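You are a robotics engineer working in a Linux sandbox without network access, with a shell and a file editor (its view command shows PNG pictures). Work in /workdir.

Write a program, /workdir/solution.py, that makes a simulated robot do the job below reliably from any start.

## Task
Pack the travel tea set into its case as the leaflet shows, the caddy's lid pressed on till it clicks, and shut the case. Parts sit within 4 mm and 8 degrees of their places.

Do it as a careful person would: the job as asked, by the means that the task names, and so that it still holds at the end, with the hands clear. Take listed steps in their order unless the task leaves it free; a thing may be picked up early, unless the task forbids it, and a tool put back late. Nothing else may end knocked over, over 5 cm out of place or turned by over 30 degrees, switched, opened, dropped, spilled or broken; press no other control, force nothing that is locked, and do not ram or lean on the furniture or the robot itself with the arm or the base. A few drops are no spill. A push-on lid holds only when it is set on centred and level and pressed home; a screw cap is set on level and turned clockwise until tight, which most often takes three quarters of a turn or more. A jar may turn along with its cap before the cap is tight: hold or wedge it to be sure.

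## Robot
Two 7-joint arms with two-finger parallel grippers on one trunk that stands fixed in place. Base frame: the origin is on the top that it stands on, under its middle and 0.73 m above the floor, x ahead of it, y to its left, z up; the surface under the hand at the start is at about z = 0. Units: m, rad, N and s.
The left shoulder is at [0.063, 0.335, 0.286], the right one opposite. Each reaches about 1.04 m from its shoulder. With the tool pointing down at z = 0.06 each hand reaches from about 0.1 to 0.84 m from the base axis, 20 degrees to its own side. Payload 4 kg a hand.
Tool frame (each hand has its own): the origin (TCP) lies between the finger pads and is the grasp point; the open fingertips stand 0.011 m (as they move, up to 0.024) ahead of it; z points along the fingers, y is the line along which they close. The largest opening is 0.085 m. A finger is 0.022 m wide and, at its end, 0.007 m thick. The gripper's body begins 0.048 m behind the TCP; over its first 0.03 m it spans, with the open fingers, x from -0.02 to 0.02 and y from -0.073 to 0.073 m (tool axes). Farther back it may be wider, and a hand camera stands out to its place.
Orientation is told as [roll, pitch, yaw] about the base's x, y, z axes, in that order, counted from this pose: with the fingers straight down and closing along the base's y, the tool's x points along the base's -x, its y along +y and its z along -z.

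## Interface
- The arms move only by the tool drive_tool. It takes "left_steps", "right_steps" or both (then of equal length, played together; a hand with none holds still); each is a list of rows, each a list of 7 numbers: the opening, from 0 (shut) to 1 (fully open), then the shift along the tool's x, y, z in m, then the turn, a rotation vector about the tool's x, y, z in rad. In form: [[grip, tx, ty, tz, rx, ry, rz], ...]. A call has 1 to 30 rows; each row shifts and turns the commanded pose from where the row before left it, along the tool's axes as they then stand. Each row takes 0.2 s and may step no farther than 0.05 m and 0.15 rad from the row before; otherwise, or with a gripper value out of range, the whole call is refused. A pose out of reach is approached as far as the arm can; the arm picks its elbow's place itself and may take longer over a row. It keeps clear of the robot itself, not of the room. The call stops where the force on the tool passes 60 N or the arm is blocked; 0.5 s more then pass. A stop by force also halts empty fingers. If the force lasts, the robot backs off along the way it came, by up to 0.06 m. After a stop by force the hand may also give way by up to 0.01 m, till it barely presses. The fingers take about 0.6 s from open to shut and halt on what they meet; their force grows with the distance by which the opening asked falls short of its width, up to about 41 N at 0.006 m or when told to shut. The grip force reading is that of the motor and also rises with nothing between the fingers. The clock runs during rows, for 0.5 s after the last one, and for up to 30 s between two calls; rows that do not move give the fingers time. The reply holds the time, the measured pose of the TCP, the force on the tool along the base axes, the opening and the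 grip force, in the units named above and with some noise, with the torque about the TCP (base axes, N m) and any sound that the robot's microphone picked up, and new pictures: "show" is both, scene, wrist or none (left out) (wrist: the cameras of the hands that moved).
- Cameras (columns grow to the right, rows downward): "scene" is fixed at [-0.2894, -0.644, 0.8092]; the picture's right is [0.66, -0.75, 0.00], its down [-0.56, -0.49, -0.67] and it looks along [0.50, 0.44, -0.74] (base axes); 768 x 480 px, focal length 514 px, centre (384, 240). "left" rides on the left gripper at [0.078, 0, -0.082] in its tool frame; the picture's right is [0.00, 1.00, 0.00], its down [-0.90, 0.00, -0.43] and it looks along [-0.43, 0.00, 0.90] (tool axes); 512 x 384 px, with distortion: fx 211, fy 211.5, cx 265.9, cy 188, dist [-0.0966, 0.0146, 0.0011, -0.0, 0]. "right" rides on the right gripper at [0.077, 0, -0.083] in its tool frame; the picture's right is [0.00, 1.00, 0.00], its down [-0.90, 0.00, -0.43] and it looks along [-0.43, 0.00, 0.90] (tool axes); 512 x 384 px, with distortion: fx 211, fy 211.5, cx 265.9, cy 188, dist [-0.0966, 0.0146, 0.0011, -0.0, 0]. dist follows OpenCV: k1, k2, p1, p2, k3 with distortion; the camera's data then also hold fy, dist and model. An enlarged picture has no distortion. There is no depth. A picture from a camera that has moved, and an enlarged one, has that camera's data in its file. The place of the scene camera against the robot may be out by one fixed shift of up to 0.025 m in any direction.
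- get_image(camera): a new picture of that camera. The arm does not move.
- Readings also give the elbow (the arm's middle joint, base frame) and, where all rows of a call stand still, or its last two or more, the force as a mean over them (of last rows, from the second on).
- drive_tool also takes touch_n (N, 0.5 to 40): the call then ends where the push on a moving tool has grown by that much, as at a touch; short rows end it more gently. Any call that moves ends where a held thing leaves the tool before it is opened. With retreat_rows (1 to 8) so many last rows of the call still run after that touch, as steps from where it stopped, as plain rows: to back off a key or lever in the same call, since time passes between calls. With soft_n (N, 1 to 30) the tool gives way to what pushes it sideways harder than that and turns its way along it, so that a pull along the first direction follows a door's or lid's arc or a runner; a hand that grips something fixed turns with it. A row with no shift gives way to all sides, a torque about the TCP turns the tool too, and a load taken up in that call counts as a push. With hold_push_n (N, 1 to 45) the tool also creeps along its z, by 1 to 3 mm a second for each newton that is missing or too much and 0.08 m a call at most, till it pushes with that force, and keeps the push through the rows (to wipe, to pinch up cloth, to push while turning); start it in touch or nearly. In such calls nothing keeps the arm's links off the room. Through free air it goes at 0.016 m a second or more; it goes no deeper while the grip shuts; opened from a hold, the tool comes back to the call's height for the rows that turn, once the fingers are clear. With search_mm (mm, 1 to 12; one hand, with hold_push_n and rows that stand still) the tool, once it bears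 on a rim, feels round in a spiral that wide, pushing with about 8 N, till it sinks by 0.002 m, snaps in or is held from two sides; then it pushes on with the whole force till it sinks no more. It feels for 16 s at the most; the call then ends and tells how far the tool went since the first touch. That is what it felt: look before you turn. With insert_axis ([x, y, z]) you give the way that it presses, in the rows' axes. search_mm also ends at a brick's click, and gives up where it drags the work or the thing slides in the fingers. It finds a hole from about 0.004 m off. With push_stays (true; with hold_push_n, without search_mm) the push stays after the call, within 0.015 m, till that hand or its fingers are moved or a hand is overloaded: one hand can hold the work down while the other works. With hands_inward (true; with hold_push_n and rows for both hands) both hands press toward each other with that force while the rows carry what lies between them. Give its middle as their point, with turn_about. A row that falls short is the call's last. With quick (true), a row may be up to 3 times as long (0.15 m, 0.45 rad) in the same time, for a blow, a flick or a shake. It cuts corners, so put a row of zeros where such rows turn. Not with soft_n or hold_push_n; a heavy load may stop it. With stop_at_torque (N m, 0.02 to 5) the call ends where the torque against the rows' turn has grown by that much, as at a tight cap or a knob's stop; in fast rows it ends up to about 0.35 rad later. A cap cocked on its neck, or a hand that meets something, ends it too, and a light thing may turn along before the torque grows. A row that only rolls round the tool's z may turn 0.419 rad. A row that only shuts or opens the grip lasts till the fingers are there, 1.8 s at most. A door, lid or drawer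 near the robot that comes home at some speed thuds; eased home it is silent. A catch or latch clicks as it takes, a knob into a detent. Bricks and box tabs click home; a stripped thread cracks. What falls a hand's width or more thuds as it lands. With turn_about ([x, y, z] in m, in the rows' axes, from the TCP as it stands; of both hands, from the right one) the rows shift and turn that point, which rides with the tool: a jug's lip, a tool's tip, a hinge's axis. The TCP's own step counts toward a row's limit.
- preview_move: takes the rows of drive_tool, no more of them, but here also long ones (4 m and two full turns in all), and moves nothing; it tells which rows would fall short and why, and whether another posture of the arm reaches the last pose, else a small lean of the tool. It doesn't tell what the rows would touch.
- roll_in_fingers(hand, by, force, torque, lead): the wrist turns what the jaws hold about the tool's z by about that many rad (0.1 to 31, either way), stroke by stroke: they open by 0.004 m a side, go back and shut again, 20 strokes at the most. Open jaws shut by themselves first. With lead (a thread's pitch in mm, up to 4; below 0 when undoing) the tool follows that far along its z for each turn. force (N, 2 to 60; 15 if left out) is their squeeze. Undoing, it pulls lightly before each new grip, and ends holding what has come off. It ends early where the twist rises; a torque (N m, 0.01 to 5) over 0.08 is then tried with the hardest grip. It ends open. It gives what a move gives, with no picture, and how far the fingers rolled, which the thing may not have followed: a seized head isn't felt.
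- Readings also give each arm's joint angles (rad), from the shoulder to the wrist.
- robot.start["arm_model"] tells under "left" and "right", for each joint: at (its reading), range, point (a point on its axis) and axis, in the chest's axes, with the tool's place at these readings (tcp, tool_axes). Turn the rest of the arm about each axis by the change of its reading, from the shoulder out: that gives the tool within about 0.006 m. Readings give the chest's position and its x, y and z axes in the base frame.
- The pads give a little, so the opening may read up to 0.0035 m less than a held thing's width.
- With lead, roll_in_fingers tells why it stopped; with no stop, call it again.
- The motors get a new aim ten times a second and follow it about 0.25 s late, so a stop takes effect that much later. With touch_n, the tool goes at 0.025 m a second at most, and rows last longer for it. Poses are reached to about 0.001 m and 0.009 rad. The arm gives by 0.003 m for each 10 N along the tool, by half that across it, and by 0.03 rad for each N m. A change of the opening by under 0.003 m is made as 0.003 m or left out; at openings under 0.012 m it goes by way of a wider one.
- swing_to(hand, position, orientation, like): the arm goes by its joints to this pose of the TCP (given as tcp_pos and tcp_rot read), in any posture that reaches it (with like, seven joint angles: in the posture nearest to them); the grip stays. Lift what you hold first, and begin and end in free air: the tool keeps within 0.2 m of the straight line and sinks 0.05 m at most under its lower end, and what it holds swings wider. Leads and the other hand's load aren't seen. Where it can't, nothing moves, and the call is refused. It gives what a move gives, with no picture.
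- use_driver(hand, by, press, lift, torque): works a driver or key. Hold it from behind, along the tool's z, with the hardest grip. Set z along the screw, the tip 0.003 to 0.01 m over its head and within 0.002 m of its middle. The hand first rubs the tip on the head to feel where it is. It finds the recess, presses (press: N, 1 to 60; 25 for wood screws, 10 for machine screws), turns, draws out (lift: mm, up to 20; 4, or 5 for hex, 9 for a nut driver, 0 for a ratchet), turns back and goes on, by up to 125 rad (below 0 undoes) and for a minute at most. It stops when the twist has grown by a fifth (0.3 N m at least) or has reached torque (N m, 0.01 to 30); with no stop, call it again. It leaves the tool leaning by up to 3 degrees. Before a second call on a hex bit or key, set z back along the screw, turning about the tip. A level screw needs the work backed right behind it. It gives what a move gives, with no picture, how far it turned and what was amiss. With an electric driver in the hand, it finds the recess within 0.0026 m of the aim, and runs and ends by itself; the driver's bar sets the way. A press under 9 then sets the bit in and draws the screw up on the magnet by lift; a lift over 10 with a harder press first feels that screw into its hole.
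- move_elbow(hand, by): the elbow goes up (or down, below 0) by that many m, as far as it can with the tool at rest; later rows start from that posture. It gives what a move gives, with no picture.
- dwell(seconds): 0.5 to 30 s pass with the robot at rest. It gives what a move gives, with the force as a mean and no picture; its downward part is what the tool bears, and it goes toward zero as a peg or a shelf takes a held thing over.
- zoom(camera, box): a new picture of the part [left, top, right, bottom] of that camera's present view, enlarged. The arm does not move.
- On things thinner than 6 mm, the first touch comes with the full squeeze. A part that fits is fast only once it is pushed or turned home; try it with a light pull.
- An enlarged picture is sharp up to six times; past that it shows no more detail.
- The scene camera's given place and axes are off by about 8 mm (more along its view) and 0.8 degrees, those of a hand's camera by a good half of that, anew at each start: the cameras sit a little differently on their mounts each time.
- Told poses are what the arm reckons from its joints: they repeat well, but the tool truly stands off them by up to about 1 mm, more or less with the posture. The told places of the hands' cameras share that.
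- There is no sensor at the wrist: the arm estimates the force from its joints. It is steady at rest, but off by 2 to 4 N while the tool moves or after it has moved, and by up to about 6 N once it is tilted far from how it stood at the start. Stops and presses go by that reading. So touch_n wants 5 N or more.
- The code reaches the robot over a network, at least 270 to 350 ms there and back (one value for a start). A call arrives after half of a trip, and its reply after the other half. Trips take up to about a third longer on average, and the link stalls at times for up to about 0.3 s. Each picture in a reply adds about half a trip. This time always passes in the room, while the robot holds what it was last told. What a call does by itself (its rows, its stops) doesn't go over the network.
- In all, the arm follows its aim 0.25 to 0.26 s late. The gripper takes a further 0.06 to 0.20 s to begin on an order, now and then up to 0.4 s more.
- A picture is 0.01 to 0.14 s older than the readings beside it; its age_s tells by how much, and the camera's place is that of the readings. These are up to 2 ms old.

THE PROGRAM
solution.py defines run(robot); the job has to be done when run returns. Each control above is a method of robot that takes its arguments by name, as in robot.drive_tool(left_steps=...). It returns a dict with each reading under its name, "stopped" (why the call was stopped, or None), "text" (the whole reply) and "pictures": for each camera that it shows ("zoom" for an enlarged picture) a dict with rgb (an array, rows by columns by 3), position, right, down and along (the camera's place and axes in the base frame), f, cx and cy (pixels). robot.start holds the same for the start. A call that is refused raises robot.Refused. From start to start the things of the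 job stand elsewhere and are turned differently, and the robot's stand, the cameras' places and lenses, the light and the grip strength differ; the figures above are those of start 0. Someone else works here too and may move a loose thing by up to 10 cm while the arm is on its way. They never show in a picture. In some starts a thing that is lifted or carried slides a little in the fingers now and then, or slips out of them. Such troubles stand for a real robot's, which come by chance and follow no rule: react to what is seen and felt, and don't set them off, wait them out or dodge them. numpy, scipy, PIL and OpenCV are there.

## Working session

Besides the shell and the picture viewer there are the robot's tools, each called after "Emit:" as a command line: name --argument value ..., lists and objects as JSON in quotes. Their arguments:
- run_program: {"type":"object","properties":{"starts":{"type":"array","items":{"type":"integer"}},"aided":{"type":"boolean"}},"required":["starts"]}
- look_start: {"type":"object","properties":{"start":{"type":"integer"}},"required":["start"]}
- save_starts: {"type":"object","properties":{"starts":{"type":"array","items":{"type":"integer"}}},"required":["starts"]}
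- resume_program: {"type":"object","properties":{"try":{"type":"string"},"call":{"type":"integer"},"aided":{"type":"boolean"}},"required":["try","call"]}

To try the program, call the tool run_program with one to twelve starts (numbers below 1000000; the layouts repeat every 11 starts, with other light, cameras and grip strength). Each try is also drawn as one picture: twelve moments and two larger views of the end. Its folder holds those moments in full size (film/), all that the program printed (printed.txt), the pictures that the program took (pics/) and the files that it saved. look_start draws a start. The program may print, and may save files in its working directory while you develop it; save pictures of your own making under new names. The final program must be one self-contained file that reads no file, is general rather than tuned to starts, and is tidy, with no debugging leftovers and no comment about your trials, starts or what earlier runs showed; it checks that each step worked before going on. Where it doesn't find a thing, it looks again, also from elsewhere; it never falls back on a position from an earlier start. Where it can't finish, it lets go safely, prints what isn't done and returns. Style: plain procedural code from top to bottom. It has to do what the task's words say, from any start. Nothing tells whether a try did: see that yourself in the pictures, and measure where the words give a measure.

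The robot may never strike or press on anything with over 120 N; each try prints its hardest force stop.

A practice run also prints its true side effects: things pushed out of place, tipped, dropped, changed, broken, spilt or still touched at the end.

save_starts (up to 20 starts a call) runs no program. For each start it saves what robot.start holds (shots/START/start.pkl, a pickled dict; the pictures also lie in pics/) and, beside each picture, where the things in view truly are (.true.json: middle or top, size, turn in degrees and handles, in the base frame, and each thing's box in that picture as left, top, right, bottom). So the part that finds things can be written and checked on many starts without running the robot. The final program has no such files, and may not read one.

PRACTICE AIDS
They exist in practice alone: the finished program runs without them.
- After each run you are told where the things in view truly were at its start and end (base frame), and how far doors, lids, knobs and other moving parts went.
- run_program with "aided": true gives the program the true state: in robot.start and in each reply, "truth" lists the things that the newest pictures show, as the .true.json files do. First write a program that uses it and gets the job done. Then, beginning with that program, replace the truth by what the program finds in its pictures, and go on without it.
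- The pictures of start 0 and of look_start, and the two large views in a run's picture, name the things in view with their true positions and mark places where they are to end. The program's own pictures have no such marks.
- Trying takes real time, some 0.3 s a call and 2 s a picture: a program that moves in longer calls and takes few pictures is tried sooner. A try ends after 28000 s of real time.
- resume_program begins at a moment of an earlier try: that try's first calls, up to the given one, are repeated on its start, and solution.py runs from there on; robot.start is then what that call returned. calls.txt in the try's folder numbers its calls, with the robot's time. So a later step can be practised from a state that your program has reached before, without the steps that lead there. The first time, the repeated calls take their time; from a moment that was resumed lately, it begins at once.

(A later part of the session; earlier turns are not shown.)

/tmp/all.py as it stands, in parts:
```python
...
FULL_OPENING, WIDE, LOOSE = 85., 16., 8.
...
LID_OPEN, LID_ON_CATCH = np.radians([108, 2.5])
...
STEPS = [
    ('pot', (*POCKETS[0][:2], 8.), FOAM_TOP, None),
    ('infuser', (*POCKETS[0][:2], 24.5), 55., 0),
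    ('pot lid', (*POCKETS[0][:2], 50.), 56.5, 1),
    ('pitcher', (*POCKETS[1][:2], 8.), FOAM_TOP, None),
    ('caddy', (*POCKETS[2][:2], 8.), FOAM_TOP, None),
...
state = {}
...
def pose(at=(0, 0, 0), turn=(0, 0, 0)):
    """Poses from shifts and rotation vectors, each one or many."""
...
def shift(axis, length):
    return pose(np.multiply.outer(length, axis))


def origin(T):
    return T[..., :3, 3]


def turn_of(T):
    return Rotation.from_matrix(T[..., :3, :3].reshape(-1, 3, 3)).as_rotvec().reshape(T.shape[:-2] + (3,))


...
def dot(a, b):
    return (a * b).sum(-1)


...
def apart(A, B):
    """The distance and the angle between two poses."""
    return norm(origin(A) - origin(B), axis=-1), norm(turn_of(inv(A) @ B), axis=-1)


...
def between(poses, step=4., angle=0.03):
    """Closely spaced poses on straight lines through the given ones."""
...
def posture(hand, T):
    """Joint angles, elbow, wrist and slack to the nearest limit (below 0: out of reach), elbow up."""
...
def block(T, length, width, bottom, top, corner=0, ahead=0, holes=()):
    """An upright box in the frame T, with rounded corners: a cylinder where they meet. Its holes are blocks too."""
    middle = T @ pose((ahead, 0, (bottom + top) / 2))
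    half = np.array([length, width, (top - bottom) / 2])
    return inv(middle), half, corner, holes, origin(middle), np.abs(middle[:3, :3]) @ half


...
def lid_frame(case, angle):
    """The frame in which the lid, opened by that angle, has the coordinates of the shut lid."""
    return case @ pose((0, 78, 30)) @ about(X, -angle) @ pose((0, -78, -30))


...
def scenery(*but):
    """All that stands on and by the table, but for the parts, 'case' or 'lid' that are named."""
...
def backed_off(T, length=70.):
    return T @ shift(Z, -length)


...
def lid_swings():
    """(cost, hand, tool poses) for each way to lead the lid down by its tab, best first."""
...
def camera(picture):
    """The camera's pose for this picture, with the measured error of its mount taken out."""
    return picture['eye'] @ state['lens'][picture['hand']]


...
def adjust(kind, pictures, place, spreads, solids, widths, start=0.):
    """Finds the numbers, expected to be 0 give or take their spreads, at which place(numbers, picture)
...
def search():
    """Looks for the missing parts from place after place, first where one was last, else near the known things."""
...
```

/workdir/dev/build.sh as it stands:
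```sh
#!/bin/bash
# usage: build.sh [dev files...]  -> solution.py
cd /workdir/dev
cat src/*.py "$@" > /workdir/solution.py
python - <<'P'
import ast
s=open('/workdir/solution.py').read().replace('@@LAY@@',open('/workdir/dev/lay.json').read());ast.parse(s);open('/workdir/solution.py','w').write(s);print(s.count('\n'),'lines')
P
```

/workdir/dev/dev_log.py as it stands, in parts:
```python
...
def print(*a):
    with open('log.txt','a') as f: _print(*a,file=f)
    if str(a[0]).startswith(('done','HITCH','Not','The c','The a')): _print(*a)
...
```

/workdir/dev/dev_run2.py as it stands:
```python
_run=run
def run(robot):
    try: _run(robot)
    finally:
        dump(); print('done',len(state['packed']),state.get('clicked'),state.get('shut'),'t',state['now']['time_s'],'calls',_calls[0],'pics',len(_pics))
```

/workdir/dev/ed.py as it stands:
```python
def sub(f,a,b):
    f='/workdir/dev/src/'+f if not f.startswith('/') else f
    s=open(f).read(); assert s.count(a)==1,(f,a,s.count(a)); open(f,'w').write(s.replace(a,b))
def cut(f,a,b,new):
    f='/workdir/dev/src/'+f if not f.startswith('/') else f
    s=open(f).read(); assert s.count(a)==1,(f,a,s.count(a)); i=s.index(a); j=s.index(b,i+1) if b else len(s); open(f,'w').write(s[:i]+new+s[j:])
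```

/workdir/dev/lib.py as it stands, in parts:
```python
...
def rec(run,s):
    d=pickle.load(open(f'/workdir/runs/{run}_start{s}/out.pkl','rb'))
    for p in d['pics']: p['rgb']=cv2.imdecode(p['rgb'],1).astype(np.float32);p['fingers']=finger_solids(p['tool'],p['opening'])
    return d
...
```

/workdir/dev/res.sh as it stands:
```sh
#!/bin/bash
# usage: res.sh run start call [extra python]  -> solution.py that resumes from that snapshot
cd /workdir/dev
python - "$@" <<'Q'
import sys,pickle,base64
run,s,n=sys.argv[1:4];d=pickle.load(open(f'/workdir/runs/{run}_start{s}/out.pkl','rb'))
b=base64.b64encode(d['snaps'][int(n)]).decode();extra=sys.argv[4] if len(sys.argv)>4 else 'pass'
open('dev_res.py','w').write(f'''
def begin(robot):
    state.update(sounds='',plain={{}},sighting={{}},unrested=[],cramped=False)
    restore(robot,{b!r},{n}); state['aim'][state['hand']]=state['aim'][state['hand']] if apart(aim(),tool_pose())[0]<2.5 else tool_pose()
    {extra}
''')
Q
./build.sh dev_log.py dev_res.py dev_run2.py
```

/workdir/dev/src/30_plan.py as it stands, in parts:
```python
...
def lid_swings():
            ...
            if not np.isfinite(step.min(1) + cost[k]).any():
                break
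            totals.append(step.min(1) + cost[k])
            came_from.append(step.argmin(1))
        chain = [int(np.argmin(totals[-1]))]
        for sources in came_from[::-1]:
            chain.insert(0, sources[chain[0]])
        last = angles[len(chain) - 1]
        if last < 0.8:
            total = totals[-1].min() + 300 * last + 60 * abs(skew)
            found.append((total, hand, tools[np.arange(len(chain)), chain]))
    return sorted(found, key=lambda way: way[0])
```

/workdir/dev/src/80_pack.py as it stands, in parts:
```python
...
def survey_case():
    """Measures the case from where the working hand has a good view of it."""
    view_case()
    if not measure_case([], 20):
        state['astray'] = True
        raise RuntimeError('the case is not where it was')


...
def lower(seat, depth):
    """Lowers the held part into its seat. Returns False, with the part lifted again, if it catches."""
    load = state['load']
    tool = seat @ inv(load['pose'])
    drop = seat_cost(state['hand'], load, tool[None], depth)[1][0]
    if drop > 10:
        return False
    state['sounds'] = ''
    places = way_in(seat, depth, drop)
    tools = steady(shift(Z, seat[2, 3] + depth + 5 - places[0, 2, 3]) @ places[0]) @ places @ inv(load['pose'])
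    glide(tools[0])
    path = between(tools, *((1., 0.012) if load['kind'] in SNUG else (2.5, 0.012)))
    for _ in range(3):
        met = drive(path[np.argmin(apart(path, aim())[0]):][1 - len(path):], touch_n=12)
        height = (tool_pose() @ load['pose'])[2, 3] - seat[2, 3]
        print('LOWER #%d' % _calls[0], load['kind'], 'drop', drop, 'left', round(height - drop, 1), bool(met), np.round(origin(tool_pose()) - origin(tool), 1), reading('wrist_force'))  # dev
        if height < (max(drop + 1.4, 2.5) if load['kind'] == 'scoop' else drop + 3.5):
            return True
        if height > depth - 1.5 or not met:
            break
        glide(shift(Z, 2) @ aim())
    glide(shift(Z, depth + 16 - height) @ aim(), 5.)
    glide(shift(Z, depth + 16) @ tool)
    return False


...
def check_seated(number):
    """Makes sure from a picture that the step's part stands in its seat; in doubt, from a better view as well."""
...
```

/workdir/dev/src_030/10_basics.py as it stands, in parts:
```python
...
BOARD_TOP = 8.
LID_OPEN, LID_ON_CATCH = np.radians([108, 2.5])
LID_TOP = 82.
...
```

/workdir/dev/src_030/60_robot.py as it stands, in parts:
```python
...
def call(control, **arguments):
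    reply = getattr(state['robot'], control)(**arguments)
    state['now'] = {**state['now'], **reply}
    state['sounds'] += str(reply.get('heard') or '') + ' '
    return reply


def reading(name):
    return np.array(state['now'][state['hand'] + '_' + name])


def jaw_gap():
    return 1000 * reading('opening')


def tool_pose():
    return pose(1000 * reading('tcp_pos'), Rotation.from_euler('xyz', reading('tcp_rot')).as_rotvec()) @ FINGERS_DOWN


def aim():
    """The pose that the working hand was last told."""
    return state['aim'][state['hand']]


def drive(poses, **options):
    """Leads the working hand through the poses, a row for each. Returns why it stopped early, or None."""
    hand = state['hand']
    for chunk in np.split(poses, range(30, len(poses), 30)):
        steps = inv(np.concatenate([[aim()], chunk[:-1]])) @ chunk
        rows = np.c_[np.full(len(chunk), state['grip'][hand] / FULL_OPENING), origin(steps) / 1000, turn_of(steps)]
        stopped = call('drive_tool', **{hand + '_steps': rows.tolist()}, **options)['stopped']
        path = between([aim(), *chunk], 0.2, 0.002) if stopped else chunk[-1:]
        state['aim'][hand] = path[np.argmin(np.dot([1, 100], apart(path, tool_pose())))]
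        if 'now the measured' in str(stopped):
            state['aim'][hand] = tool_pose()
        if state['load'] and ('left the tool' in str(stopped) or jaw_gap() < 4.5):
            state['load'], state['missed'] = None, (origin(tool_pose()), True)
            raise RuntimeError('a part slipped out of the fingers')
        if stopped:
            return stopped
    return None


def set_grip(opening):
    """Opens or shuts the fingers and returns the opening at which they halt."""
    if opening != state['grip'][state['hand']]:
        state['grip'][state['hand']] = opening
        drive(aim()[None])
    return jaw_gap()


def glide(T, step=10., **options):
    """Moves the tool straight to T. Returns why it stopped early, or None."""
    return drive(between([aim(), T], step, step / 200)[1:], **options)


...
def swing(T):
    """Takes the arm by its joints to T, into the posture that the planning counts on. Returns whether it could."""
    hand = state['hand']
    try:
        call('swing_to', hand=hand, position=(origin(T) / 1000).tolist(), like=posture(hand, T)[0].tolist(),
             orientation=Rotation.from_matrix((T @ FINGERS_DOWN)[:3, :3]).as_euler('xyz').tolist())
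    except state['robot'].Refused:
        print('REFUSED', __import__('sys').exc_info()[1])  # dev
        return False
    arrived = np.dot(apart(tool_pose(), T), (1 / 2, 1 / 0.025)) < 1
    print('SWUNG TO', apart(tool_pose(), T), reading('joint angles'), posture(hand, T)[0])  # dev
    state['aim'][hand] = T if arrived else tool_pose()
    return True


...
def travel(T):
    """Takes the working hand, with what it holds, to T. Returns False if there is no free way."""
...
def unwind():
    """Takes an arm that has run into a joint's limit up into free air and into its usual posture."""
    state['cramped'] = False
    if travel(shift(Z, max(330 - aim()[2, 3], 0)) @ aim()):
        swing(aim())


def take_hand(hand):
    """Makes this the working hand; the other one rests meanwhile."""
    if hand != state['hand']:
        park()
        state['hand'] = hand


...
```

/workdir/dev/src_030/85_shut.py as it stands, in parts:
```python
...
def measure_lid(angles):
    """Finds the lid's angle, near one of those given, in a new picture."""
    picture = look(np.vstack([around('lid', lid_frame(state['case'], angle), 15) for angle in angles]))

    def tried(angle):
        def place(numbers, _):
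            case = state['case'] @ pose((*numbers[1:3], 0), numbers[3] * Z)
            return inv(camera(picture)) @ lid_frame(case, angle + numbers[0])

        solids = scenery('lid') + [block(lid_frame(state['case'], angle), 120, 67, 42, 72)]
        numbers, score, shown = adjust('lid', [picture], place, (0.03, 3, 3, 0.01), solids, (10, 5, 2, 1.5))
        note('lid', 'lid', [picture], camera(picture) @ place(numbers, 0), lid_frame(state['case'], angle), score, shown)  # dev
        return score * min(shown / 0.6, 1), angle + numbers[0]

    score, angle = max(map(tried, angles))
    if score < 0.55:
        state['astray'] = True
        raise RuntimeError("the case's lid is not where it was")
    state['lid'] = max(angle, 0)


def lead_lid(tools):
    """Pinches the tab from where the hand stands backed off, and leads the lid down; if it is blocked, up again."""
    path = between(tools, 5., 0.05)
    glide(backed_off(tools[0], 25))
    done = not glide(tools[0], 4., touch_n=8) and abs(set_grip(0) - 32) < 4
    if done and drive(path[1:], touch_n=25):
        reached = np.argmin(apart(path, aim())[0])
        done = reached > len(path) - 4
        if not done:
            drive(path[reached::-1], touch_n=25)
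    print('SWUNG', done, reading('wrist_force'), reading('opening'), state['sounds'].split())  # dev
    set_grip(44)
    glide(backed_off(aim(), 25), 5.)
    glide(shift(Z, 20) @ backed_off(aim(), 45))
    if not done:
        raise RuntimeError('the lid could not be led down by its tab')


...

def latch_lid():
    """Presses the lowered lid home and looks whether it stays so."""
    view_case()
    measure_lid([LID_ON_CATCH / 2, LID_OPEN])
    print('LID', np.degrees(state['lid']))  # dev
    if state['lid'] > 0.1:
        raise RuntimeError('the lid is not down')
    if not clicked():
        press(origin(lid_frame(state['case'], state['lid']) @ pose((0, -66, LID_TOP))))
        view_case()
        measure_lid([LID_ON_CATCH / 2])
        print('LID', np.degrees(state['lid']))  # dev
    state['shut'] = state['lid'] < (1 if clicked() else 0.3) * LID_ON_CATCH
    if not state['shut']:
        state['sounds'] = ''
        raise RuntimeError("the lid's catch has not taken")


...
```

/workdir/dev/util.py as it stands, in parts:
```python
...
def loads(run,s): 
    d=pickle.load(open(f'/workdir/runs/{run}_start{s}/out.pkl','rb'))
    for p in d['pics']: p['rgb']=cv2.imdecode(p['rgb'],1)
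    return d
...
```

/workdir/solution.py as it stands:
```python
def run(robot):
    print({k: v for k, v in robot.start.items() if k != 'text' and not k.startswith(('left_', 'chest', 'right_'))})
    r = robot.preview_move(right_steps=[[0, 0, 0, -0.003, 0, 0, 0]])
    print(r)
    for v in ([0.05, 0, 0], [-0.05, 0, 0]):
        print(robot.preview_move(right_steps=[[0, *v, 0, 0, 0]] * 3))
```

```bash
cd /workdir/dev; export OMP_NUM_THREADS=1; python - <<'E'
from ed import *
cut('60_robot.py','def drive(poses','def set_grip','''def rows_for(poses):
    """The arguments that lead the working hand through the poses, a row for each."""
    hand, steps = state['hand'], inv(np.concatenate([[aim()], poses[:-1]])) @ poses
    rows = np.c_[np.full(len(poses), state['grip'][hand] / FULL_OPENING), origin(steps) / 1000, turn_of(steps)]
    return {hand + '_steps': rows.tolist()}


def in_reach(poses):
    """Whether the arm would get through the poses from its present posture."""
    return 'fall short' not in call('preview_move', **rows_for(poses))['text']


def drive(poses, **options):
    """Leads the working hand through the poses. Returns whether it stopped early."""
    hand = state['hand']
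    for chunk in np.split(poses, range(30, len(poses), 30)):
        reply = call('drive_tool', **rows_for(chunk), **options)
        stopped, short = reply['stopped'], 'out of reach' in reply['text']
        path = between([aim(), *chunk], 0.2, 0.002) if stopped else chunk[-1:]
        state['aim'][hand] = path[np.argmin(np.dot([1, 100], apart(path, tool_pose())))]
        if short or 'now the measured' in str(stopped):
            state['aim'][hand] = tool_pose()
        state['cramped'] |= short
        if state['load'] and ('left the tool' in str(stopped) or jaw_gap() < 4.5):
            state['load'], state['missed'] = None, (origin(tool_pose()), True)
            raise RuntimeError('a part slipped out of the fingers')
        if stopped or short:
            return True
    return False


''')
sub('60_robot.py','Returns why it stopped early, or None.','Returns whether it stopped early.')
sub('60_robot.py',"""        state['astray'] = True
        raise RuntimeError('the arm met something on its way')
""","""        state['astray'] |= not state['cramped']
        raise RuntimeError('the arm was stopped on its way')
""")
sub('60_robot.py',"""    state['aim'][hand] = T if arrived else tool_pose()
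    return True
""","""    state['aim'][hand], state['cramped'] = T if arrived else tool_pose(), False
    return True
""")
sub('85_shut.py','''    """Finds the lid's angle, near one of those given, in a new picture."""''','''    """Finds the lid's angle in a new picture, first looking near those given."""''')
sub('85_shut.py',"""    score, angle = max(map(tried, angles))
    if score < 0.55:
""","""    score, angle = max(map(tried, angles))
    if score < 0.55:
        score, angle = max(map(tried, np.linspace(0, LID_OPEN, 22)))
    if score < 0.55:
""")
cut('85_shut.py','def lead_lid','def latch_lid','''def reach_tab(tools):
    """Takes the hand to where it stands backed off from the tab, in a posture that lasts through the
    lid's swing. Returns whether it could."""
    set_grip(44)
    for _ in range(2):
        if not travel(backed_off(tools[0])):
            break
        if in_reach(tools):
            return True
        print('WOUND AT TAB', reading('joint angles'), state['now']['text'])  # dev
        unwind()
    return False


def lead_lid(tools):
    """Pinches the tab from where the hand stands backed off, and leads the lid down; if it is blocked, up again."""
    path, sounds = between(tools, 5., 0.05), ''
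    state['sounds'] = ''
    glide(backed_off(tools[0], 25))
    done = not glide(tools[0], 4., touch_n=8) and abs(set_grip(0) - 32) < 4
    if done and drive(path[1:], touch_n=25):
        reached = np.argmin(apart(path, aim())[0])
        done = reached > len(path) - 4
        if not done:
            drive(path[reached::-1], touch_n=25)
    print('SWUNG', done, reading('wrist_force'), reading('opening'), state['sounds'].split())  # dev
    set_grip(44)
    glide(backed_off(aim(), 25), 5.)
    glide(shift(Z, 20) @ backed_off(aim(), 45))
    if not done:
        measure_lid([state['lid'], LID_ON_CATCH])
        raise RuntimeError('the lid could not be led down by its tab')
    state['lid'] = LID_ON_CATCH


def lower_lid():
    """Looks the packed parts over once more and lowers the case's lid onto its catch."""
    ways, angle = lid_swings(), state['lid']
    if ways:
        take_hand(ways[0][1])
    if angle > 1.6:
        survey_case()
        for number in set(state['packed']) - {step[3] for step in STEPS}:
            check_seated(number)
    for tools in [tools for _, hand, tools in lid_swings() if hand == state['hand']][:6]:
        if reach_tab(tools):
            print('SWING', state['hand'], len(tools))  # dev
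            measure_lid([angle])
            if abs(state['lid'] - angle) > 0.04:
                raise RuntimeError('the lid has moved')
            return lead_lid(tools)
    raise RuntimeError("there is no way to the lid's tab")


''')
sub('85_shut.py',"    path, sounds = between(tools, 5., 0.05), ''\n    state['sounds'] = ''\n","    path, state['sounds'] = between(tools, 5., 0.05), ''\n")
sub('80_pack.py',"round(height - drop, 1), bool(met)","round(height - drop, 1), met")
E
grep -h "   lid lid" ../runs/030*/log.txt ../runs/029*/log.txt | head -70 | awk '{print $3,$(NF-2),$NF}' | tr '\n' ';'; cat > t48.py <<'E'
from lib import *
import lib
# scores at all angles for the recorded lid pictures
for run,ss in (('030',range(111,122)),('029',(100,101,104,105,110))):
  for s in ss:
    d=rec(run,s);done=set()
    for n in d['notes']:
        if n['what']=='lid' and n['pics'][0] not in done:
            done.add(n['pics'][0]);state.update(pickle.loads(n['state']));picture=d['pics'][n['pics'][0]]
            def tried(angle):
                def place(numbers,_):
                    case=state['case']@pose((*numbers[1:3],0),numbers[3]*Z)
                    return inv(camera(picture))@lid_frame(case,angle+numbers[0])
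                solids=scenery('lid')+[block(lid_frame(state['case'],angle),120,67,42,72)]
                numbers,score,shown=adjust('lid',[picture],place,(0.03,3,3,0.01),solids,(10,5,2,1.5))
                return score*min(shown/0.6,1),angle+numbers[0]
            t=time.time();r=np.array([tried(a) for a in np.linspace(0,LID_OPEN,22)]);b=r[np.argmax(r[:,0])];w=r[np.abs(r[:,1]-b[1])>0.05];w=w[np.argmax(w[:,0])]
            print(s,'best %.2f at %.1f; wrong %.2f at %.0f; %.1fs'%(b[0],np.degrees(b[1]),w[0],np.degrees(w[1]),time.time()-t),end=' || ')
    print()
E
python t48.py
```

```text
#390 0.65 1.00;#401 0.59 0.92;#401 0.25 0.33;#410 0.71 0.75;#425 0.65 0.95;#436 0.72 0.85;#436 0.11 0.40;#445 0.69 0.85;#412 0.83 1.00;#423 0.79 0.82;#423 0.63 0.32;#434 0.76 0.92;#397 0.77 1.00;#409 0.84 0.89;#409 0.17 0.46;#423 0.67 0.84;#381 0.64 0.94;#392 0.78 0.91;#392 0.26 0.45;#400 0.69 0.76;#407 0.70 0.95;#418 0.81 0.79;#418 0.12 0.32;#428 0.79 0.95;#412 0.60 0.93;#423 0.74 0.92;#423 0.24 0.45;#430 0.63 0.84;#500 0.59 1.00;#511 0.73 0.71;#511 0.14 0.28;#522 0.72 0.76;#394 0.68 1.00;#405 0.89 0.96;#405 0.32 0.51;#416 0.72 1.00;#375 0.77 1.00;#389 0.72 0.86;#389 0.29 0.31;#473 0.68 1.00;#484 0.78 0.73;#484 0.65 0.37;#496 0.78 0.74;#405 0.74 0.97;#416 0.77 0.95;#416 0.12 0.25;#422 0.61 0.65;#393 0.63 0.94;#404 0.85 0.95;#404 0.17 0.44;#414 0.67 0.79;#387 0.75 0.97;#398 0.68 0.87;#398 0.35 0.36;#408 0.65 0.85;#391 0.74 0.95;#402 0.88 0.95;#402 0.19 0.47;#409 0.75 0.82;#529 0.73 1.00;#540 0.81 0.78;#540 0.55 0.37;#549 0.78 0.73;111 best 0.65 at 108.8; wrong 0.46 at 88; 0.4s || 111 best 0.59 at 2.0; wrong 0.55 at 25; 0.5s || 111 best 0.71 at -0.2; wrong 0.54 at 21; 0.3s || 
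112 best 0.65 at 107.7; wrong 0.46 at 39; 0.4s || 112 best 0.72 at 2.3; wrong 0.42 at 22; 0.4s || 112 best 0.69 at 0.0; wrong 0.60 at 20; 0.4s || 
113 best 0.83 at 109.4; wrong 0.53 at 21; 0.4s || 113 best 0.81 at 2.5; wrong 0.42 at 87; 0.4s || 113 best 0.76 at -0.1; wrong 0.53 at 21; 0.4s || 
114 best 0.77 at 107.7; wrong 0.57 at 103; 0.4s || 114 best 0.84 at 2.5; wrong 0.56 at 23; 0.4s || 114 best 0.67 at -0.1; wrong 0.58 at 22; 0.4s || 
115 best 0.64 at 107.7; wrong 0.47 at 67; 0.4s || 115 best 0.78 at 2.4; wrong 0.54 at 22; 0.5s || 115 best 0.69 at 0.2; wrong 0.34 at 18; 0.4s || 
116 best 0.70 at 107.6; wrong 0.47 at 32; 0.4s || 116 best 0.81 at 2.9; wrong 0.73 at 22; 0.4s || 116 best 0.79 at 0.1; wrong 0.72 at 21; 0.4s || 
117 best 0.60 at 107.8; wrong 0.46 at 27; 0.4s || 117 best 0.74 at 2.5; wrong 0.60 at 23; 0.5s || 117 best 0.63 at -0.3; wrong 0.48 at 22; 0.4s || 
118 best 0.60 at 108.0; wrong 0.37 at 5; 0.5s || 118 best 0.73 at 2.1; wrong 0.30 at 18; 0.4s || 118 best 0.72 at -0.5; wrong 0.30 at 9; 0.4s || 
119 best 0.68 at 108.5; wrong 0.62 at 88; 0.4s || 119 best 0.89 at 2.7; wrong 0.48 at 22; 0.5s || 119 best 0.72 at 0.1; wrong 0.56 at 21; 0.4s || 
120 best 0.77 at 108.8; wrong 0.54 at 21; 0.4s || 120 best 0.72 at 0.1; wrong 0.56 at 22; 0.5s || 
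121 best 0.68 at 108.3; wrong 0.38 at 97; 0.5s || 121 best 0.78 at 2.0; wrong 0.42 at 99; 0.4s || 121 best 0.78 at -0.1; wrong 0.40 at 93; 0.3s || 
100 best 0.74 at 108.7; wrong 0.45 at -0; 0.4s || 100 best 0.77 at 2.4; wrong 0.51 at 23; 0.4s || 100 best 0.62 at 0.2; wrong 0.60 at 23; 0.3s || 
101 best 0.63 at 107.5; wrong 0.45 at 11; 0.4s || 101 best 0.85 at 2.6; wrong 0.39 at 6; 0.5s || 101 best 0.67 at -0.1; wrong 0.47 at 21; 0.4s || 
104 best 0.75 at 107.9; wrong 0.47 at 65; 0.4s || 104 best 0.68 at 1.5; wrong 0.52 at 17; 0.5s || 104 best 0.65 at -0.2; wrong 0.41 at 15; 0.4s || 
105 best 0.74 at 107.8; wrong 0.46 at 36; 0.4s || 105 best 0.88 at 2.5; wrong 0.53 at 22; 0.5s || 105 best 0.75 at 0.1; wrong 0.45 at 21; 0.4s || 
110 best 0.73 at 108.5; wrong 0.40 at 97; 0.5s || 110 best 0.88 at 3.0; wrong 0.47 at 85; 0.4s || 110 best 0.78 at 0.6; wrong 0.37 at 17; 0.4s || 
```

```bash
cd /workdir/dev; export OMP_NUM_THREADS=1; python - <<'E'
from ed import *
sub('85_shut.py',"""    if score < 0.55:
        score, angle = max(map(tried, np.linspace(0, LID_OPEN, 22)))
    if score < 0.55:
""","""    if score < 0.5:
        score, angle = max(map(tried, np.linspace(LID_FALLS, LID_OPEN, 14)))
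    if score < 0.5:
""")
sub('85_shut.py','''"""Finds the lid's angle in a new picture, first looking near those given."""''','''"""Finds the lid's angle in a new picture: near one of those given, else wherever it could stand part open."""''')
sub('10_basics.py',"LID_OPEN, LID_ON_CATCH = np.radians([108, 2.5])","LID_OPEN, LID_FALLS, LID_ON_CATCH = np.radians([108, 45, 2.5])")
sub('30_plan.py',"if last < 0.8:","if last < LID_FALLS:")
E
./final.sh; ./build.sh dev_log.py dev_run2.py
```

```text
2201 lines
unused top set()
2278 lines
```

Emit:
run_program --starts '[321]' --aided true

```text
start 321: the program ran to its end; ended at 828 s after 435 calls; force stops 0; side effects: none; picture: runs/036_start321/film.png
truly, at the start (base frame, m): travel tea case middle [0.309, -0.123, 0.015], turned -163.0 degrees; little clay pot middle [0.381, 0.195, 0.032], turned -18.0 degrees; infuser basket middle [0.407, 0.301, 0.024], turned -147.0 degrees; clay pot lid middle [0.276, 0.191, 0.02], turned -59.0 degrees; glass tea pitcher middle [0.413, -0.34, 0.039], turned -90.0 degrees; small tea caddy middle [0.4, -0.418, 0.036], turned 175.0 degrees; small clay cup middle [0.291, 0.305, 0.024], turned -124.0 degrees; small clay cup middle [0.233, 0.087, 0.02], turned -19.0 degrees; small clay cup middle [0.245, -0.33, 0.024], turned -90.0 degrees; small clay cup middle [0.334, -0.306, 0.024], turned 15.0 degrees; bamboo tea scoop middle [0.201, -0.425, 0.013], turned -110.0 degrees; caddy lid middle [0.327, -0.492, 0.016], turned 51.0 degrees; travel tea case lid middle [0.349, -0.253, 0.093], turned to 108.0 degrees (shut 0.0, open 108.0); first tea set board middle [0.337, 0.211, 0.004], turned -88.0 degrees; second tea set board middle [0.333, -0.4, 0.004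], turned -90.0 degrees; tea set leaflet middle [0.613, 0.278, 0.133], turned -87.0 degrees
truly, at the end (base frame, m): travel tea case middle [0.309, -0.123, 0.015], turned -163.0 degrees; little clay pot middle [0.385, -0.127, 0.032], turned -163.0 degrees; infuser basket middle [0.386, -0.127, 0.041], turned 156.0 degrees; clay pot lid middle [0.386, -0.127, 0.062], turned -55.0 degrees; small tea caddy middle [0.228, -0.177, 0.036], turned -122.0 degrees; small clay cup middle [0.384, -0.056, 0.024], turned -154.0 degrees; small clay cup middle [0.311, -0.079, 0.024], turned -33.0 degrees; bamboo tea scoop middle [0.228, -0.103, 0.028], turned 17.0 degrees
truly, parts that move: travel tea case lid turns from 0 (shut) to 108 (open) degrees: 108 at the start, -0 to 108 on the way, -0 at the end
HITCH #364 a part slipped out of the fingers
done 11 None True t 827.5 calls 435 pics 108
```

```bash
cd /workdir/dev; tail -32 ../runs/036_start321/log.txt | cut -c1-220; grep -A1 "preview" ../runs/036_start321/texts.txt | cut -c1-300; python - <<'E'
import re,glob
# joint 1 during the lid swing in the dev runs
for f in sorted(glob.glob('/workdir/runs/030*/texts.txt')+glob.glob('/workdir/runs/036*/texts.txt')):
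    B=re.split(r'\n(?=#\d+ )',open(f).read());o=[]
    for i,b in enumerate(B):
        if '"touch_n": 25' in b.split('\n')[0]:
            if not o: o.append(re.search(r'joint angles: \[(.*?,.*?,.*?),',B[i-1]).group(1))
            o.append(re.search(r'joint angles: \[(.*?,.*?,.*?),',b).group(1))
    print(f.split('/')[-2],' | '.join(o))
E
```

```text
   measure scoop #375 pic [94] [-0.1  0.  -0.1] [0.6 0.  0.1] score 0.82 shown 1.00
   load scoop #382 pic [95] [-1.  -0.3  0.3] [1.5 0.2 0. ] score 0.85 shown 1.00
   case case #383 pic [95, 96] [ 1.1  0.1 -0.2] [ 0.2 -0.1  0.1] score 0.75 shown 0.23
LOWER #389 scoop drop 1.0 left 0.3 False [ 0.2 -0.1  1.3] [-0.2  0.2  0.4]
   measure scoop #393 pic [97] [ 0.9 -0.4 -1.7] [ 0.4 -1.1  0.1] score 0.83 shown 0.77
SEATED scoop [ 0.7 -0.4 -1.7] [ 0.4 -1.1  0.1]
   case case #395 pic [98] [ 0.3 -0.8 -0.1] [ 0.   0.  -0.2] score 0.75 shown 0.95
   measure pot lid #396 pic [99] [-0.2 -0.9 -1.2] [ 0.2  0.1 -0.1] score 0.81 shown 1.00
SEATED pot lid [-0.2 -0.9 -1.2] [0.2 0.1 0. ]
   measure pitcher #397 pic [100] [ 0.6  0.9 -0. ] [-0.2 -0.1  0.6] score 0.89 shown 0.92
SEATED pitcher [ 0.5  1.  -0. ] [-0.1 -0.1  0.6]
   measure caddy lid #398 pic [101] [ 0.2 -0.7  0.3] [-1.2 -0.3  0.1] score 0.89 shown 1.00
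SEATED caddy lid [ 0.2 -0.5  0.3] [-1.2 -0.3  0. ]
   measure cup #399 pic [102] [ 0.2 -0.1  0.3] [ 0.  -0.1 -0. ] score 0.95 shown 0.82
SEATED cup [ 0.1 -0.1  0.3] [ 0.  -0.1 -0. ]
   measure cup #400 pic [103] [-0.8  0.6  0.3] [-0.2 -0.3 -0. ] score 0.93 shown 0.82
SEATED cup [-0.9  0.7  0.3] [-0.2 -0.3  0. ]
   measure scoop #401 pic [104] [-0.5  0.1  0.6] [ 1.1 -0.3  0.1] score 0.86 shown 0.93
SEATED scoop [-0.5 -0.   0.6] [ 1.1 -0.3  0.1]
WOUND AT TAB [ 2.14 -0.35  2.39  1.9  -0.29  1.32  2.23] right hand would fall short: row 11, 12, 13, 14, 15, 16, 17, 18, 19, 20, 21, 22 (row 11: joint 1 at its end (1 is at the shoulder); short by 0.007 m and 0.035 rad;
SWUNG TO (np.float64(0.41631242659699824), np.float64(0.0039035984870176925)) [-0.36  0.21  0.01  1.73 -0.47  1.61  2.32] [-0.37  0.21  0.    1.73 -0.47  1.61  2.32]
SWING right 22
   lid lid #413 pic [105] [ 0.5 -0.3  1. ] [ 0.2 -0.1 -0. ] score 0.68 shown 0.93
SWUNG True [-0.4  1.2  3.5] 0.0319 []
   lid lid #424 pic [106] [ 0.1 -1.1  1.4] [-1.   0.  -0.3] score 0.75 shown 0.93
   lid lid #424 pic [106] [  3.5   3.9 -10.8] [3.2 0.3 0.1] score 0.24 shown 0.47
LID 2.2723753871613352
PRESS [-0.1  0.7 -2. ] [-0.3 -0.3 -1.4]              click 
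   lid lid #430 pic [107] [-0.1  0.4 -2. ] [ 1.4  0.  -0.4] score 0.59 shown 0.93
LID 0.0
The tea set is packed and the case is shut.
done 11 None True t 827.5 calls 435 pics 108
#407 preview_move {"right_steps": 22}
right hand would fall short: row 11, 12, 13, 14, 15, 16, 17, 18, 19, 20, 21, 22 (row 11: joint 1 at its end (1 is at the shoulder); short by 0.007 m and 0.035 rad; another posture of the arm reaches the last pose)
--
#412 preview_move {"right_steps": 22}
every row is in reach
030_start111 0.524, -0.183, 0.168 | 0.86, 0.3, -0.234 | 1.115, 0.901, -0.18 | 1.159, 1.114, -0.155
030_start112 0.209, 0.38, 0.656 | 1.023, 0.152, 0.419 | 1.459, 0.693, 0.41 | 1.511, 1.058, 0.382
030_start113 0.918, 0.929, -0.428 | 1.08, 0.792, -0.424 | 0.932, 0.946, -0.583 | 1.239, 0.892, -0.346
030_start114 1.131, 0.892, 0.18 | 1.452, 0.759, 0.281 | 1.21, 0.88, 0.03 | 1.473, 0.88, 0.187
030_start115 -0.469, 0.01, 0.052 | -0.033, 0.103, -0.857 | 0.761, 0.824, -0.658 | 0.908, 1.1, -0.548
030_start116 -0.627, 0.058, 0.106 | -0.061, 0.094, -0.724 | 0.66, 0.808, -0.579 | 0.801, 1.1, -0.478
030_start117 -0.288, 0.311, 0.024 | 0.459, 0.187, -0.223 | 1.037, 0.723, -0.176 | 1.18, 1.079, -0.113
030_start118 -0.77, -0.045, -0.026 | -0.482, 0.201, -0.332 | -0.23, 0.511, -0.215 | -0.016, 0.724, -0.045
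030_start119 0.684, 0.853, -0.497 | 1.056, 0.548, -0.368 | 1.377, 0.639, -0.255 | 1.611, 0.794, -0.122
030_start120 0.81, 0.993, -0.73 | 0.923, 0.899, -0.735 | 0.798, 1.065, -0.888 | 1.094, 1.011, -0.644
030_start121 0.745, 0.885, -0.449 | 1.093, 0.613, -0.328 | 0.981, 0.766, -0.473 | 1.279, 0.74, -0.253
036_start321 -0.314, 0.335, -0.04 | 0.422, 0.175, -0.279 | 1.047, 0.7, -0.234 | 1.204, 1.052, -0.164
```

```bash
cd /workdir/dev; ./res.sh 036 321 406 "_o=in_reach; _n=[0]; globals()['in_reach']=lambda p:(_n.__setitem__(0,_n[0]+1),_n[0]==1 or _o(p))[1]"
```

```text
2283 lines
```

Emit:
resume_program --try "036_start321" --call 406

```text
start 321: the program ran to its end; ended at 888 s after 61 calls; force stops 0; side effects: none; picture: runs/037_start321/film.png
truly, at the start (base frame, m): travel tea case middle [0.309, -0.123, 0.015], turned -163.0 degrees; little clay pot middle [0.381, 0.195, 0.032], turned -18.0 degrees; infuser basket middle [0.407, 0.301, 0.024], turned -147.0 degrees; clay pot lid middle [0.276, 0.191, 0.02], turned -59.0 degrees; glass tea pitcher middle [0.413, -0.34, 0.039], turned -90.0 degrees; small tea caddy middle [0.4, -0.418, 0.036], turned 175.0 degrees; small clay cup middle [0.291, 0.305, 0.024], turned -124.0 degrees; small clay cup middle [0.233, 0.087, 0.02], turned -19.0 degrees; small clay cup middle [0.245, -0.33, 0.024], turned -90.0 degrees; small clay cup middle [0.334, -0.306, 0.024], turned 15.0 degrees; bamboo tea scoop middle [0.201, -0.425, 0.013], turned -110.0 degrees; caddy lid middle [0.327, -0.492, 0.016], turned 51.0 degrees; travel tea case lid middle [0.349, -0.253, 0.093], turned to 108.0 degrees (shut 0.0, open 108.0); first tea set board middle [0.337, 0.211, 0.004], turned -88.0 degrees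; second tea set board middle [0.333, -0.4, 0.004], turned -90.0 degrees; tea set leaflet middle [0.613, 0.278, 0.133], turned -87.0 degrees
truly, at the end (base frame, m): travel tea case middle [0.311, -0.119, 0.015], turned -163.0 degrees; little clay pot middle [0.387, -0.124, 0.032], turned -163.0 degrees; infuser basket middle [0.388, -0.123, 0.041], turned 156.0 degrees; clay pot lid middle [0.388, -0.123, 0.062], turned -55.0 degrees; small tea caddy middle [0.23, -0.173, 0.036], turned -122.0 degrees; small clay cup middle [0.386, -0.053, 0.024], turned -154.0 degrees; small clay cup middle [0.313, -0.076, 0.024], turned -33.0 degrees; bamboo tea scoop middle [0.23, -0.101, 0.028], turned 17.0 degrees
truly, parts that move: travel tea case lid turns from 0 (shut) to 108 (open) degrees: 108 at the start, -0 to 108 on the way, -0 at the end
HITCH #431 the lid could not be led down by its tab
done 11 None True t 887.6 calls 467 pics 19
```

```bash
cd /workdir/dev; grep -v "measure\|SEATED" ../runs/037_start321/log.txt | cut -c1-200; grep -n "^#42[2-9]\|out of reach, approached as far as the arm can: row [0-9]* (" ../runs/037_start321/texts.txt | cut -c1-200
```

```text
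   case case #410 pic [0] [-0.6  0.7  0.3] [-0.  0.  0.] score 0.75 shown 0.89
SWING right 22
   lid lid #420 pic [7] [ 0.9 -0.2  0.6] [ 0.1 -0.1 -0. ] score 0.67 shown 0.93
SWUNG False [ 0.9  2.2 -0.3] 0.0319 []
   lid lid #431 pic [8] [-1.8  0.6 -1.8] [0.1 0.  0. ] score 0.72 shown 0.94
   lid lid #431 pic [8] [-1.7 -2.8  0.2] [-0.2  0.  -0. ] score 0.33 shown 0.93
Hitch: the lid could not be led down by its tab
HITCH #431 the lid could not be led down by its tab
OFF 3.1049416550553386 0.020951639658508873 [ 1.88 -0.35  2.04  1.77 -0.25  1.49  2.06]
SWUNG TO (np.float64(0.8124038404636128), np.float64(0.008083843565331974)) [-0.37  0.21  0.02  1.74 -0.48  1.61  2.34] [-0.39  0.21  0.    1.74 -0.48  1.6   2.34]
   case case #438 pic [9] [-2.1 -2.3 -0.3] [ 0. -0.  0.] score 0.73 shown 0.92
SWING right 22
   lid lid #447 pic [16] [ 0.3 -0.2  0.7] [0.1 0.  0. ] score 0.69 shown 0.93
SWUNG True [0.1 1.2 1.9] 0.0319 []
   lid lid #458 pic [17] [ 0.  -0.8  1.3] [-1.   0.  -0.1] score 0.67 shown 0.87
   lid lid #458 pic [17] [-2.5 -0.   0.2] [ 0.5 -0.4 -0.1] score 0.25 shown 0.46
LID 2.219843531115853
PRESS [ 0.2 -0.6 -5.7] [-1.8 -0.8  0.1]              click 
   lid lid #464 pic [18] [ 0.2  0.  -2.1] [ 1.6  0.  -0.1] score 0.85 shown 0.73
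LID 0.0
The tea set is packed and the case is shut.
done 11 None True t 887.6 calls 467 pics 19
94:#422 drive_tool {"right_steps": 7, "touch_n": 8}
105:#423 drive_tool {"right_steps": 1}
117:#424 drive_tool {"right_steps": 30, "touch_n": 25}
128:#425 drive_tool {"right_steps": 30, "touch_n": 25}
138:right hand out of reach, approached as far as the arm can: row 10 (row 10: joint 1 at its end (1 is at the shoulder); short by 0.004 m and 0.017 rad)
140:#426 drive_tool {"right_steps": 30, "touch_n": 25}
151:#427 drive_tool {"right_steps": 10, "touch_n": 25}
162:#428 drive_tool {"right_steps": 1}
174:#429 drive_tool {"right_steps": 6}
```

```bash
cd /workdir/dev; ./res.sh 036 321 413 "state['case']=pose((2.5,-1,0))@state['case']; state['grip']['right']=0; set_grip(44); glide(backed_off(aim(),25),5.); glide(shift(Z,20)@backed_off(aim(),45)); measure_lid([state['lid'],LID_ON_CATCH]); print('done: lid at',np.degrees(state['lid'])); state['cramped']=True"
```

```text
2283 lines
```

Emit:
resume_program --try "032_start321" --call 397

```text
start 321: the program ran to its end; ended at 821 s after 35 calls; force stops 0; side effects: none; picture: runs/038_start321/film.png
truly, at the start (base frame, m): travel tea case middle [0.309, -0.123, 0.015], turned -163.0 degrees; little clay pot middle [0.381, 0.195, 0.032], turned -18.0 degrees; infuser basket middle [0.407, 0.301, 0.024], turned -147.0 degrees; clay pot lid middle [0.276, 0.191, 0.02], turned -59.0 degrees; glass tea pitcher middle [0.413, -0.34, 0.039], turned -90.0 degrees; small tea caddy middle [0.4, -0.418, 0.036], turned 175.0 degrees; small clay cup middle [0.291, 0.305, 0.024], turned -124.0 degrees; small clay cup middle [0.233, 0.087, 0.02], turned -19.0 degrees; small clay cup middle [0.245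, -0.33, 0.024], turned -90.0 degrees; small clay cup middle [0.334, -0.306, 0.024], turned 15.0 degrees; bamboo tea scoop middle [0.201, -0.425, 0.013], turned -110.0 degrees; caddy lid middle [0.327, -0.492, 0.016], turned 51.0 degrees; travel tea case lid middle [0.349, -0.253, 0.093], turned to 108.0 degrees (shut 0.0, open 108.0); first tea set board middle [0.337, 0.211, 0.004], turned -88.0 degrees; second tea set board middle [0.333, -0.4, 0.004], turned -90.0 degrees; tea set leaflet middle [0.613, 0.278, 0.133], turned -87.0 degrees
truly, at the end (base frame, m): travel tea case middle [0.312, -0.122, 0.015], turned -163.0 degrees; little clay pot middle [0.388, -0.126, 0.032], turned -163.0 degrees; small clay cup middle [0.386, -0.056, 0.024], turned -155.0 degrees; small clay cup middle [0.386, -0.056, 0.034], turned 147.0 degrees
truly, parts that move: travel tea case lid turns from 0 (shut) to 108 (open) degrees: 108 at the start, -0 to 108 on the way, -0 at the end
done: lid at 59.626709224896445
done 11 None True t 820.6 calls 448 pics 4
```

```bash
cd /workdir/dev; grep -v "measure\|SEATED" ../runs/038_start321/log.txt | cut -c1-200
```

```text
   lid lid #417 pic [0] [-2.9 -2.   6.6] [ 1.2 -0.5 -0.1] score 0.42 shown 0.79
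   lid lid #417 pic [0] [-2.2 -2.2 -1.9] [ 1.3 -0.   0.5] score 0.41 shown 1.00
   lid lid #417 pic [0] [ 1.5 -0.1 -2.1] [ 1.   0.5 -0.5] score 0.25 shown 1.00
   lid lid #417 pic [0] [1.8 5.2 1.1] [ 2.5  0.1 -0.1] score 0.30 shown 1.00
   lid lid #417 pic [0] [ 0.3 -1.7  3. ] [-2.6 -0.3  0.2] score 0.43 shown 1.00
   lid lid #417 pic [0] [-1.2  0.7  1.4] [-0.1 -0.4  0.3] score 0.82 shown 0.97
   lid lid #417 pic [0] [-1.2  3.4 -5. ] [ 4.8 -0.4  0.2] score 0.82 shown 0.97
   lid lid #417 pic [0] [-4.2  0.3  1.3] [-0.2 -0.4  0.2] score 0.40 shown 0.92
   lid lid #417 pic [0] [3.7 3.2 7.3] [ 1.3 -0.4  0.1] score 0.45 shown 0.90
   lid lid #417 pic [0] [1.2 3.7 4.5] [ 3.4 -0.5  0.1] score 0.47 shown 0.87
   lid lid #417 pic [0] [-2.1  2.1  6.2] [ 2.1 -0.5  0.1] score 0.45 shown 0.83
   lid lid #417 pic [0] [1.6 0.5 8.2] [ 0.6 -0.5  0. ] score 0.45 shown 0.81
   lid lid #417 pic [0] [-3.4  0.6  6. ] [ 2.1 -0.5 -0. ] score 0.44 shown 0.81
   lid lid #417 pic [0] [-1.9 -1.3  8.8] [-0.1 -0.5 -0.1] score 0.44 shown 0.81
   lid lid #417 pic [0] [ 0.6 -1.5  7.2] [ 0.9 -0.4 -0.1] score 0.42 shown 0.80
   lid lid #417 pic [0] [-3.7 -3.4 10.3] [-1.6 -0.4 -0.1] score 0.44 shown 0.79
done: lid at 59.626709224896445
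SWUNG TO (np.float64(0.5716864232237979), np.float64(0.004472135358714529)) [0.95 0.15 0.03 1.65 0.19 1.48 0.92] [0.93 0.15 0.   1.64 0.19 1.48 0.91]
SWING right 22
   lid lid #424 pic [1] [-1.2 -0.2  1.5] [-0.8 -0.5  0.3] score 0.74 shown 0.60
SWUNG True [-0.5 -1.2  4.2] 0.0319 []
   lid lid #434 pic [2] [-0.3 -0.7  1.6] [-1.2 -0.   0.1] score 0.77 shown 0.93
   lid lid #434 pic [2] [-6.8 -3.   9. ] [-2.7 -0.8 -0.3] score 0.26 shown 0.54
LID 2.4078548231977948
PRESS [-0.3  0.5 -1.1] [ 0.5 -1.1  1.4]              
PRESS [-0.1  0.7 -1.6] [-1.4 -0.1  2.9]               
PRESS [ 0.2 -0.1 -5. ] [ 0.8 -0.1  0.1]               click 
   lid lid #442 pic [3] [-0.6 -0.  -1.8] [ 1.3  0.  -0. ] score 0.62 shown 0.91
LID 0.0
UNWIND #445 0.81 14 [ 0.72 -0.26  0.62  2.12  0.25  1.41  0.4 ] [-0.09 -0.19  0.    2.11  0.13  1.37  0.64]
SWUNG TO (np.float64(0.25587345683449486), np.float64(0.001987191135431047)) [-0.04 -0.19  0.04  2.11  0.14  1.37  0.63] [-0.09 -0.19  0.    2.11  0.13  1.37  0.64]
The tea set is packed and the case is shut.
done 11 None True t 820.6 calls 448 pics 4
```

```bash
cd /workdir/dev; ./final.sh; awk 'length>120' ../solution.py | head -3; grep -c "# dev" ../solution.py; cp ../solution.py final_039.py; rm -rf src_039; cp -r src src_039
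```

```text
2201 lines
unused top set()
0
```

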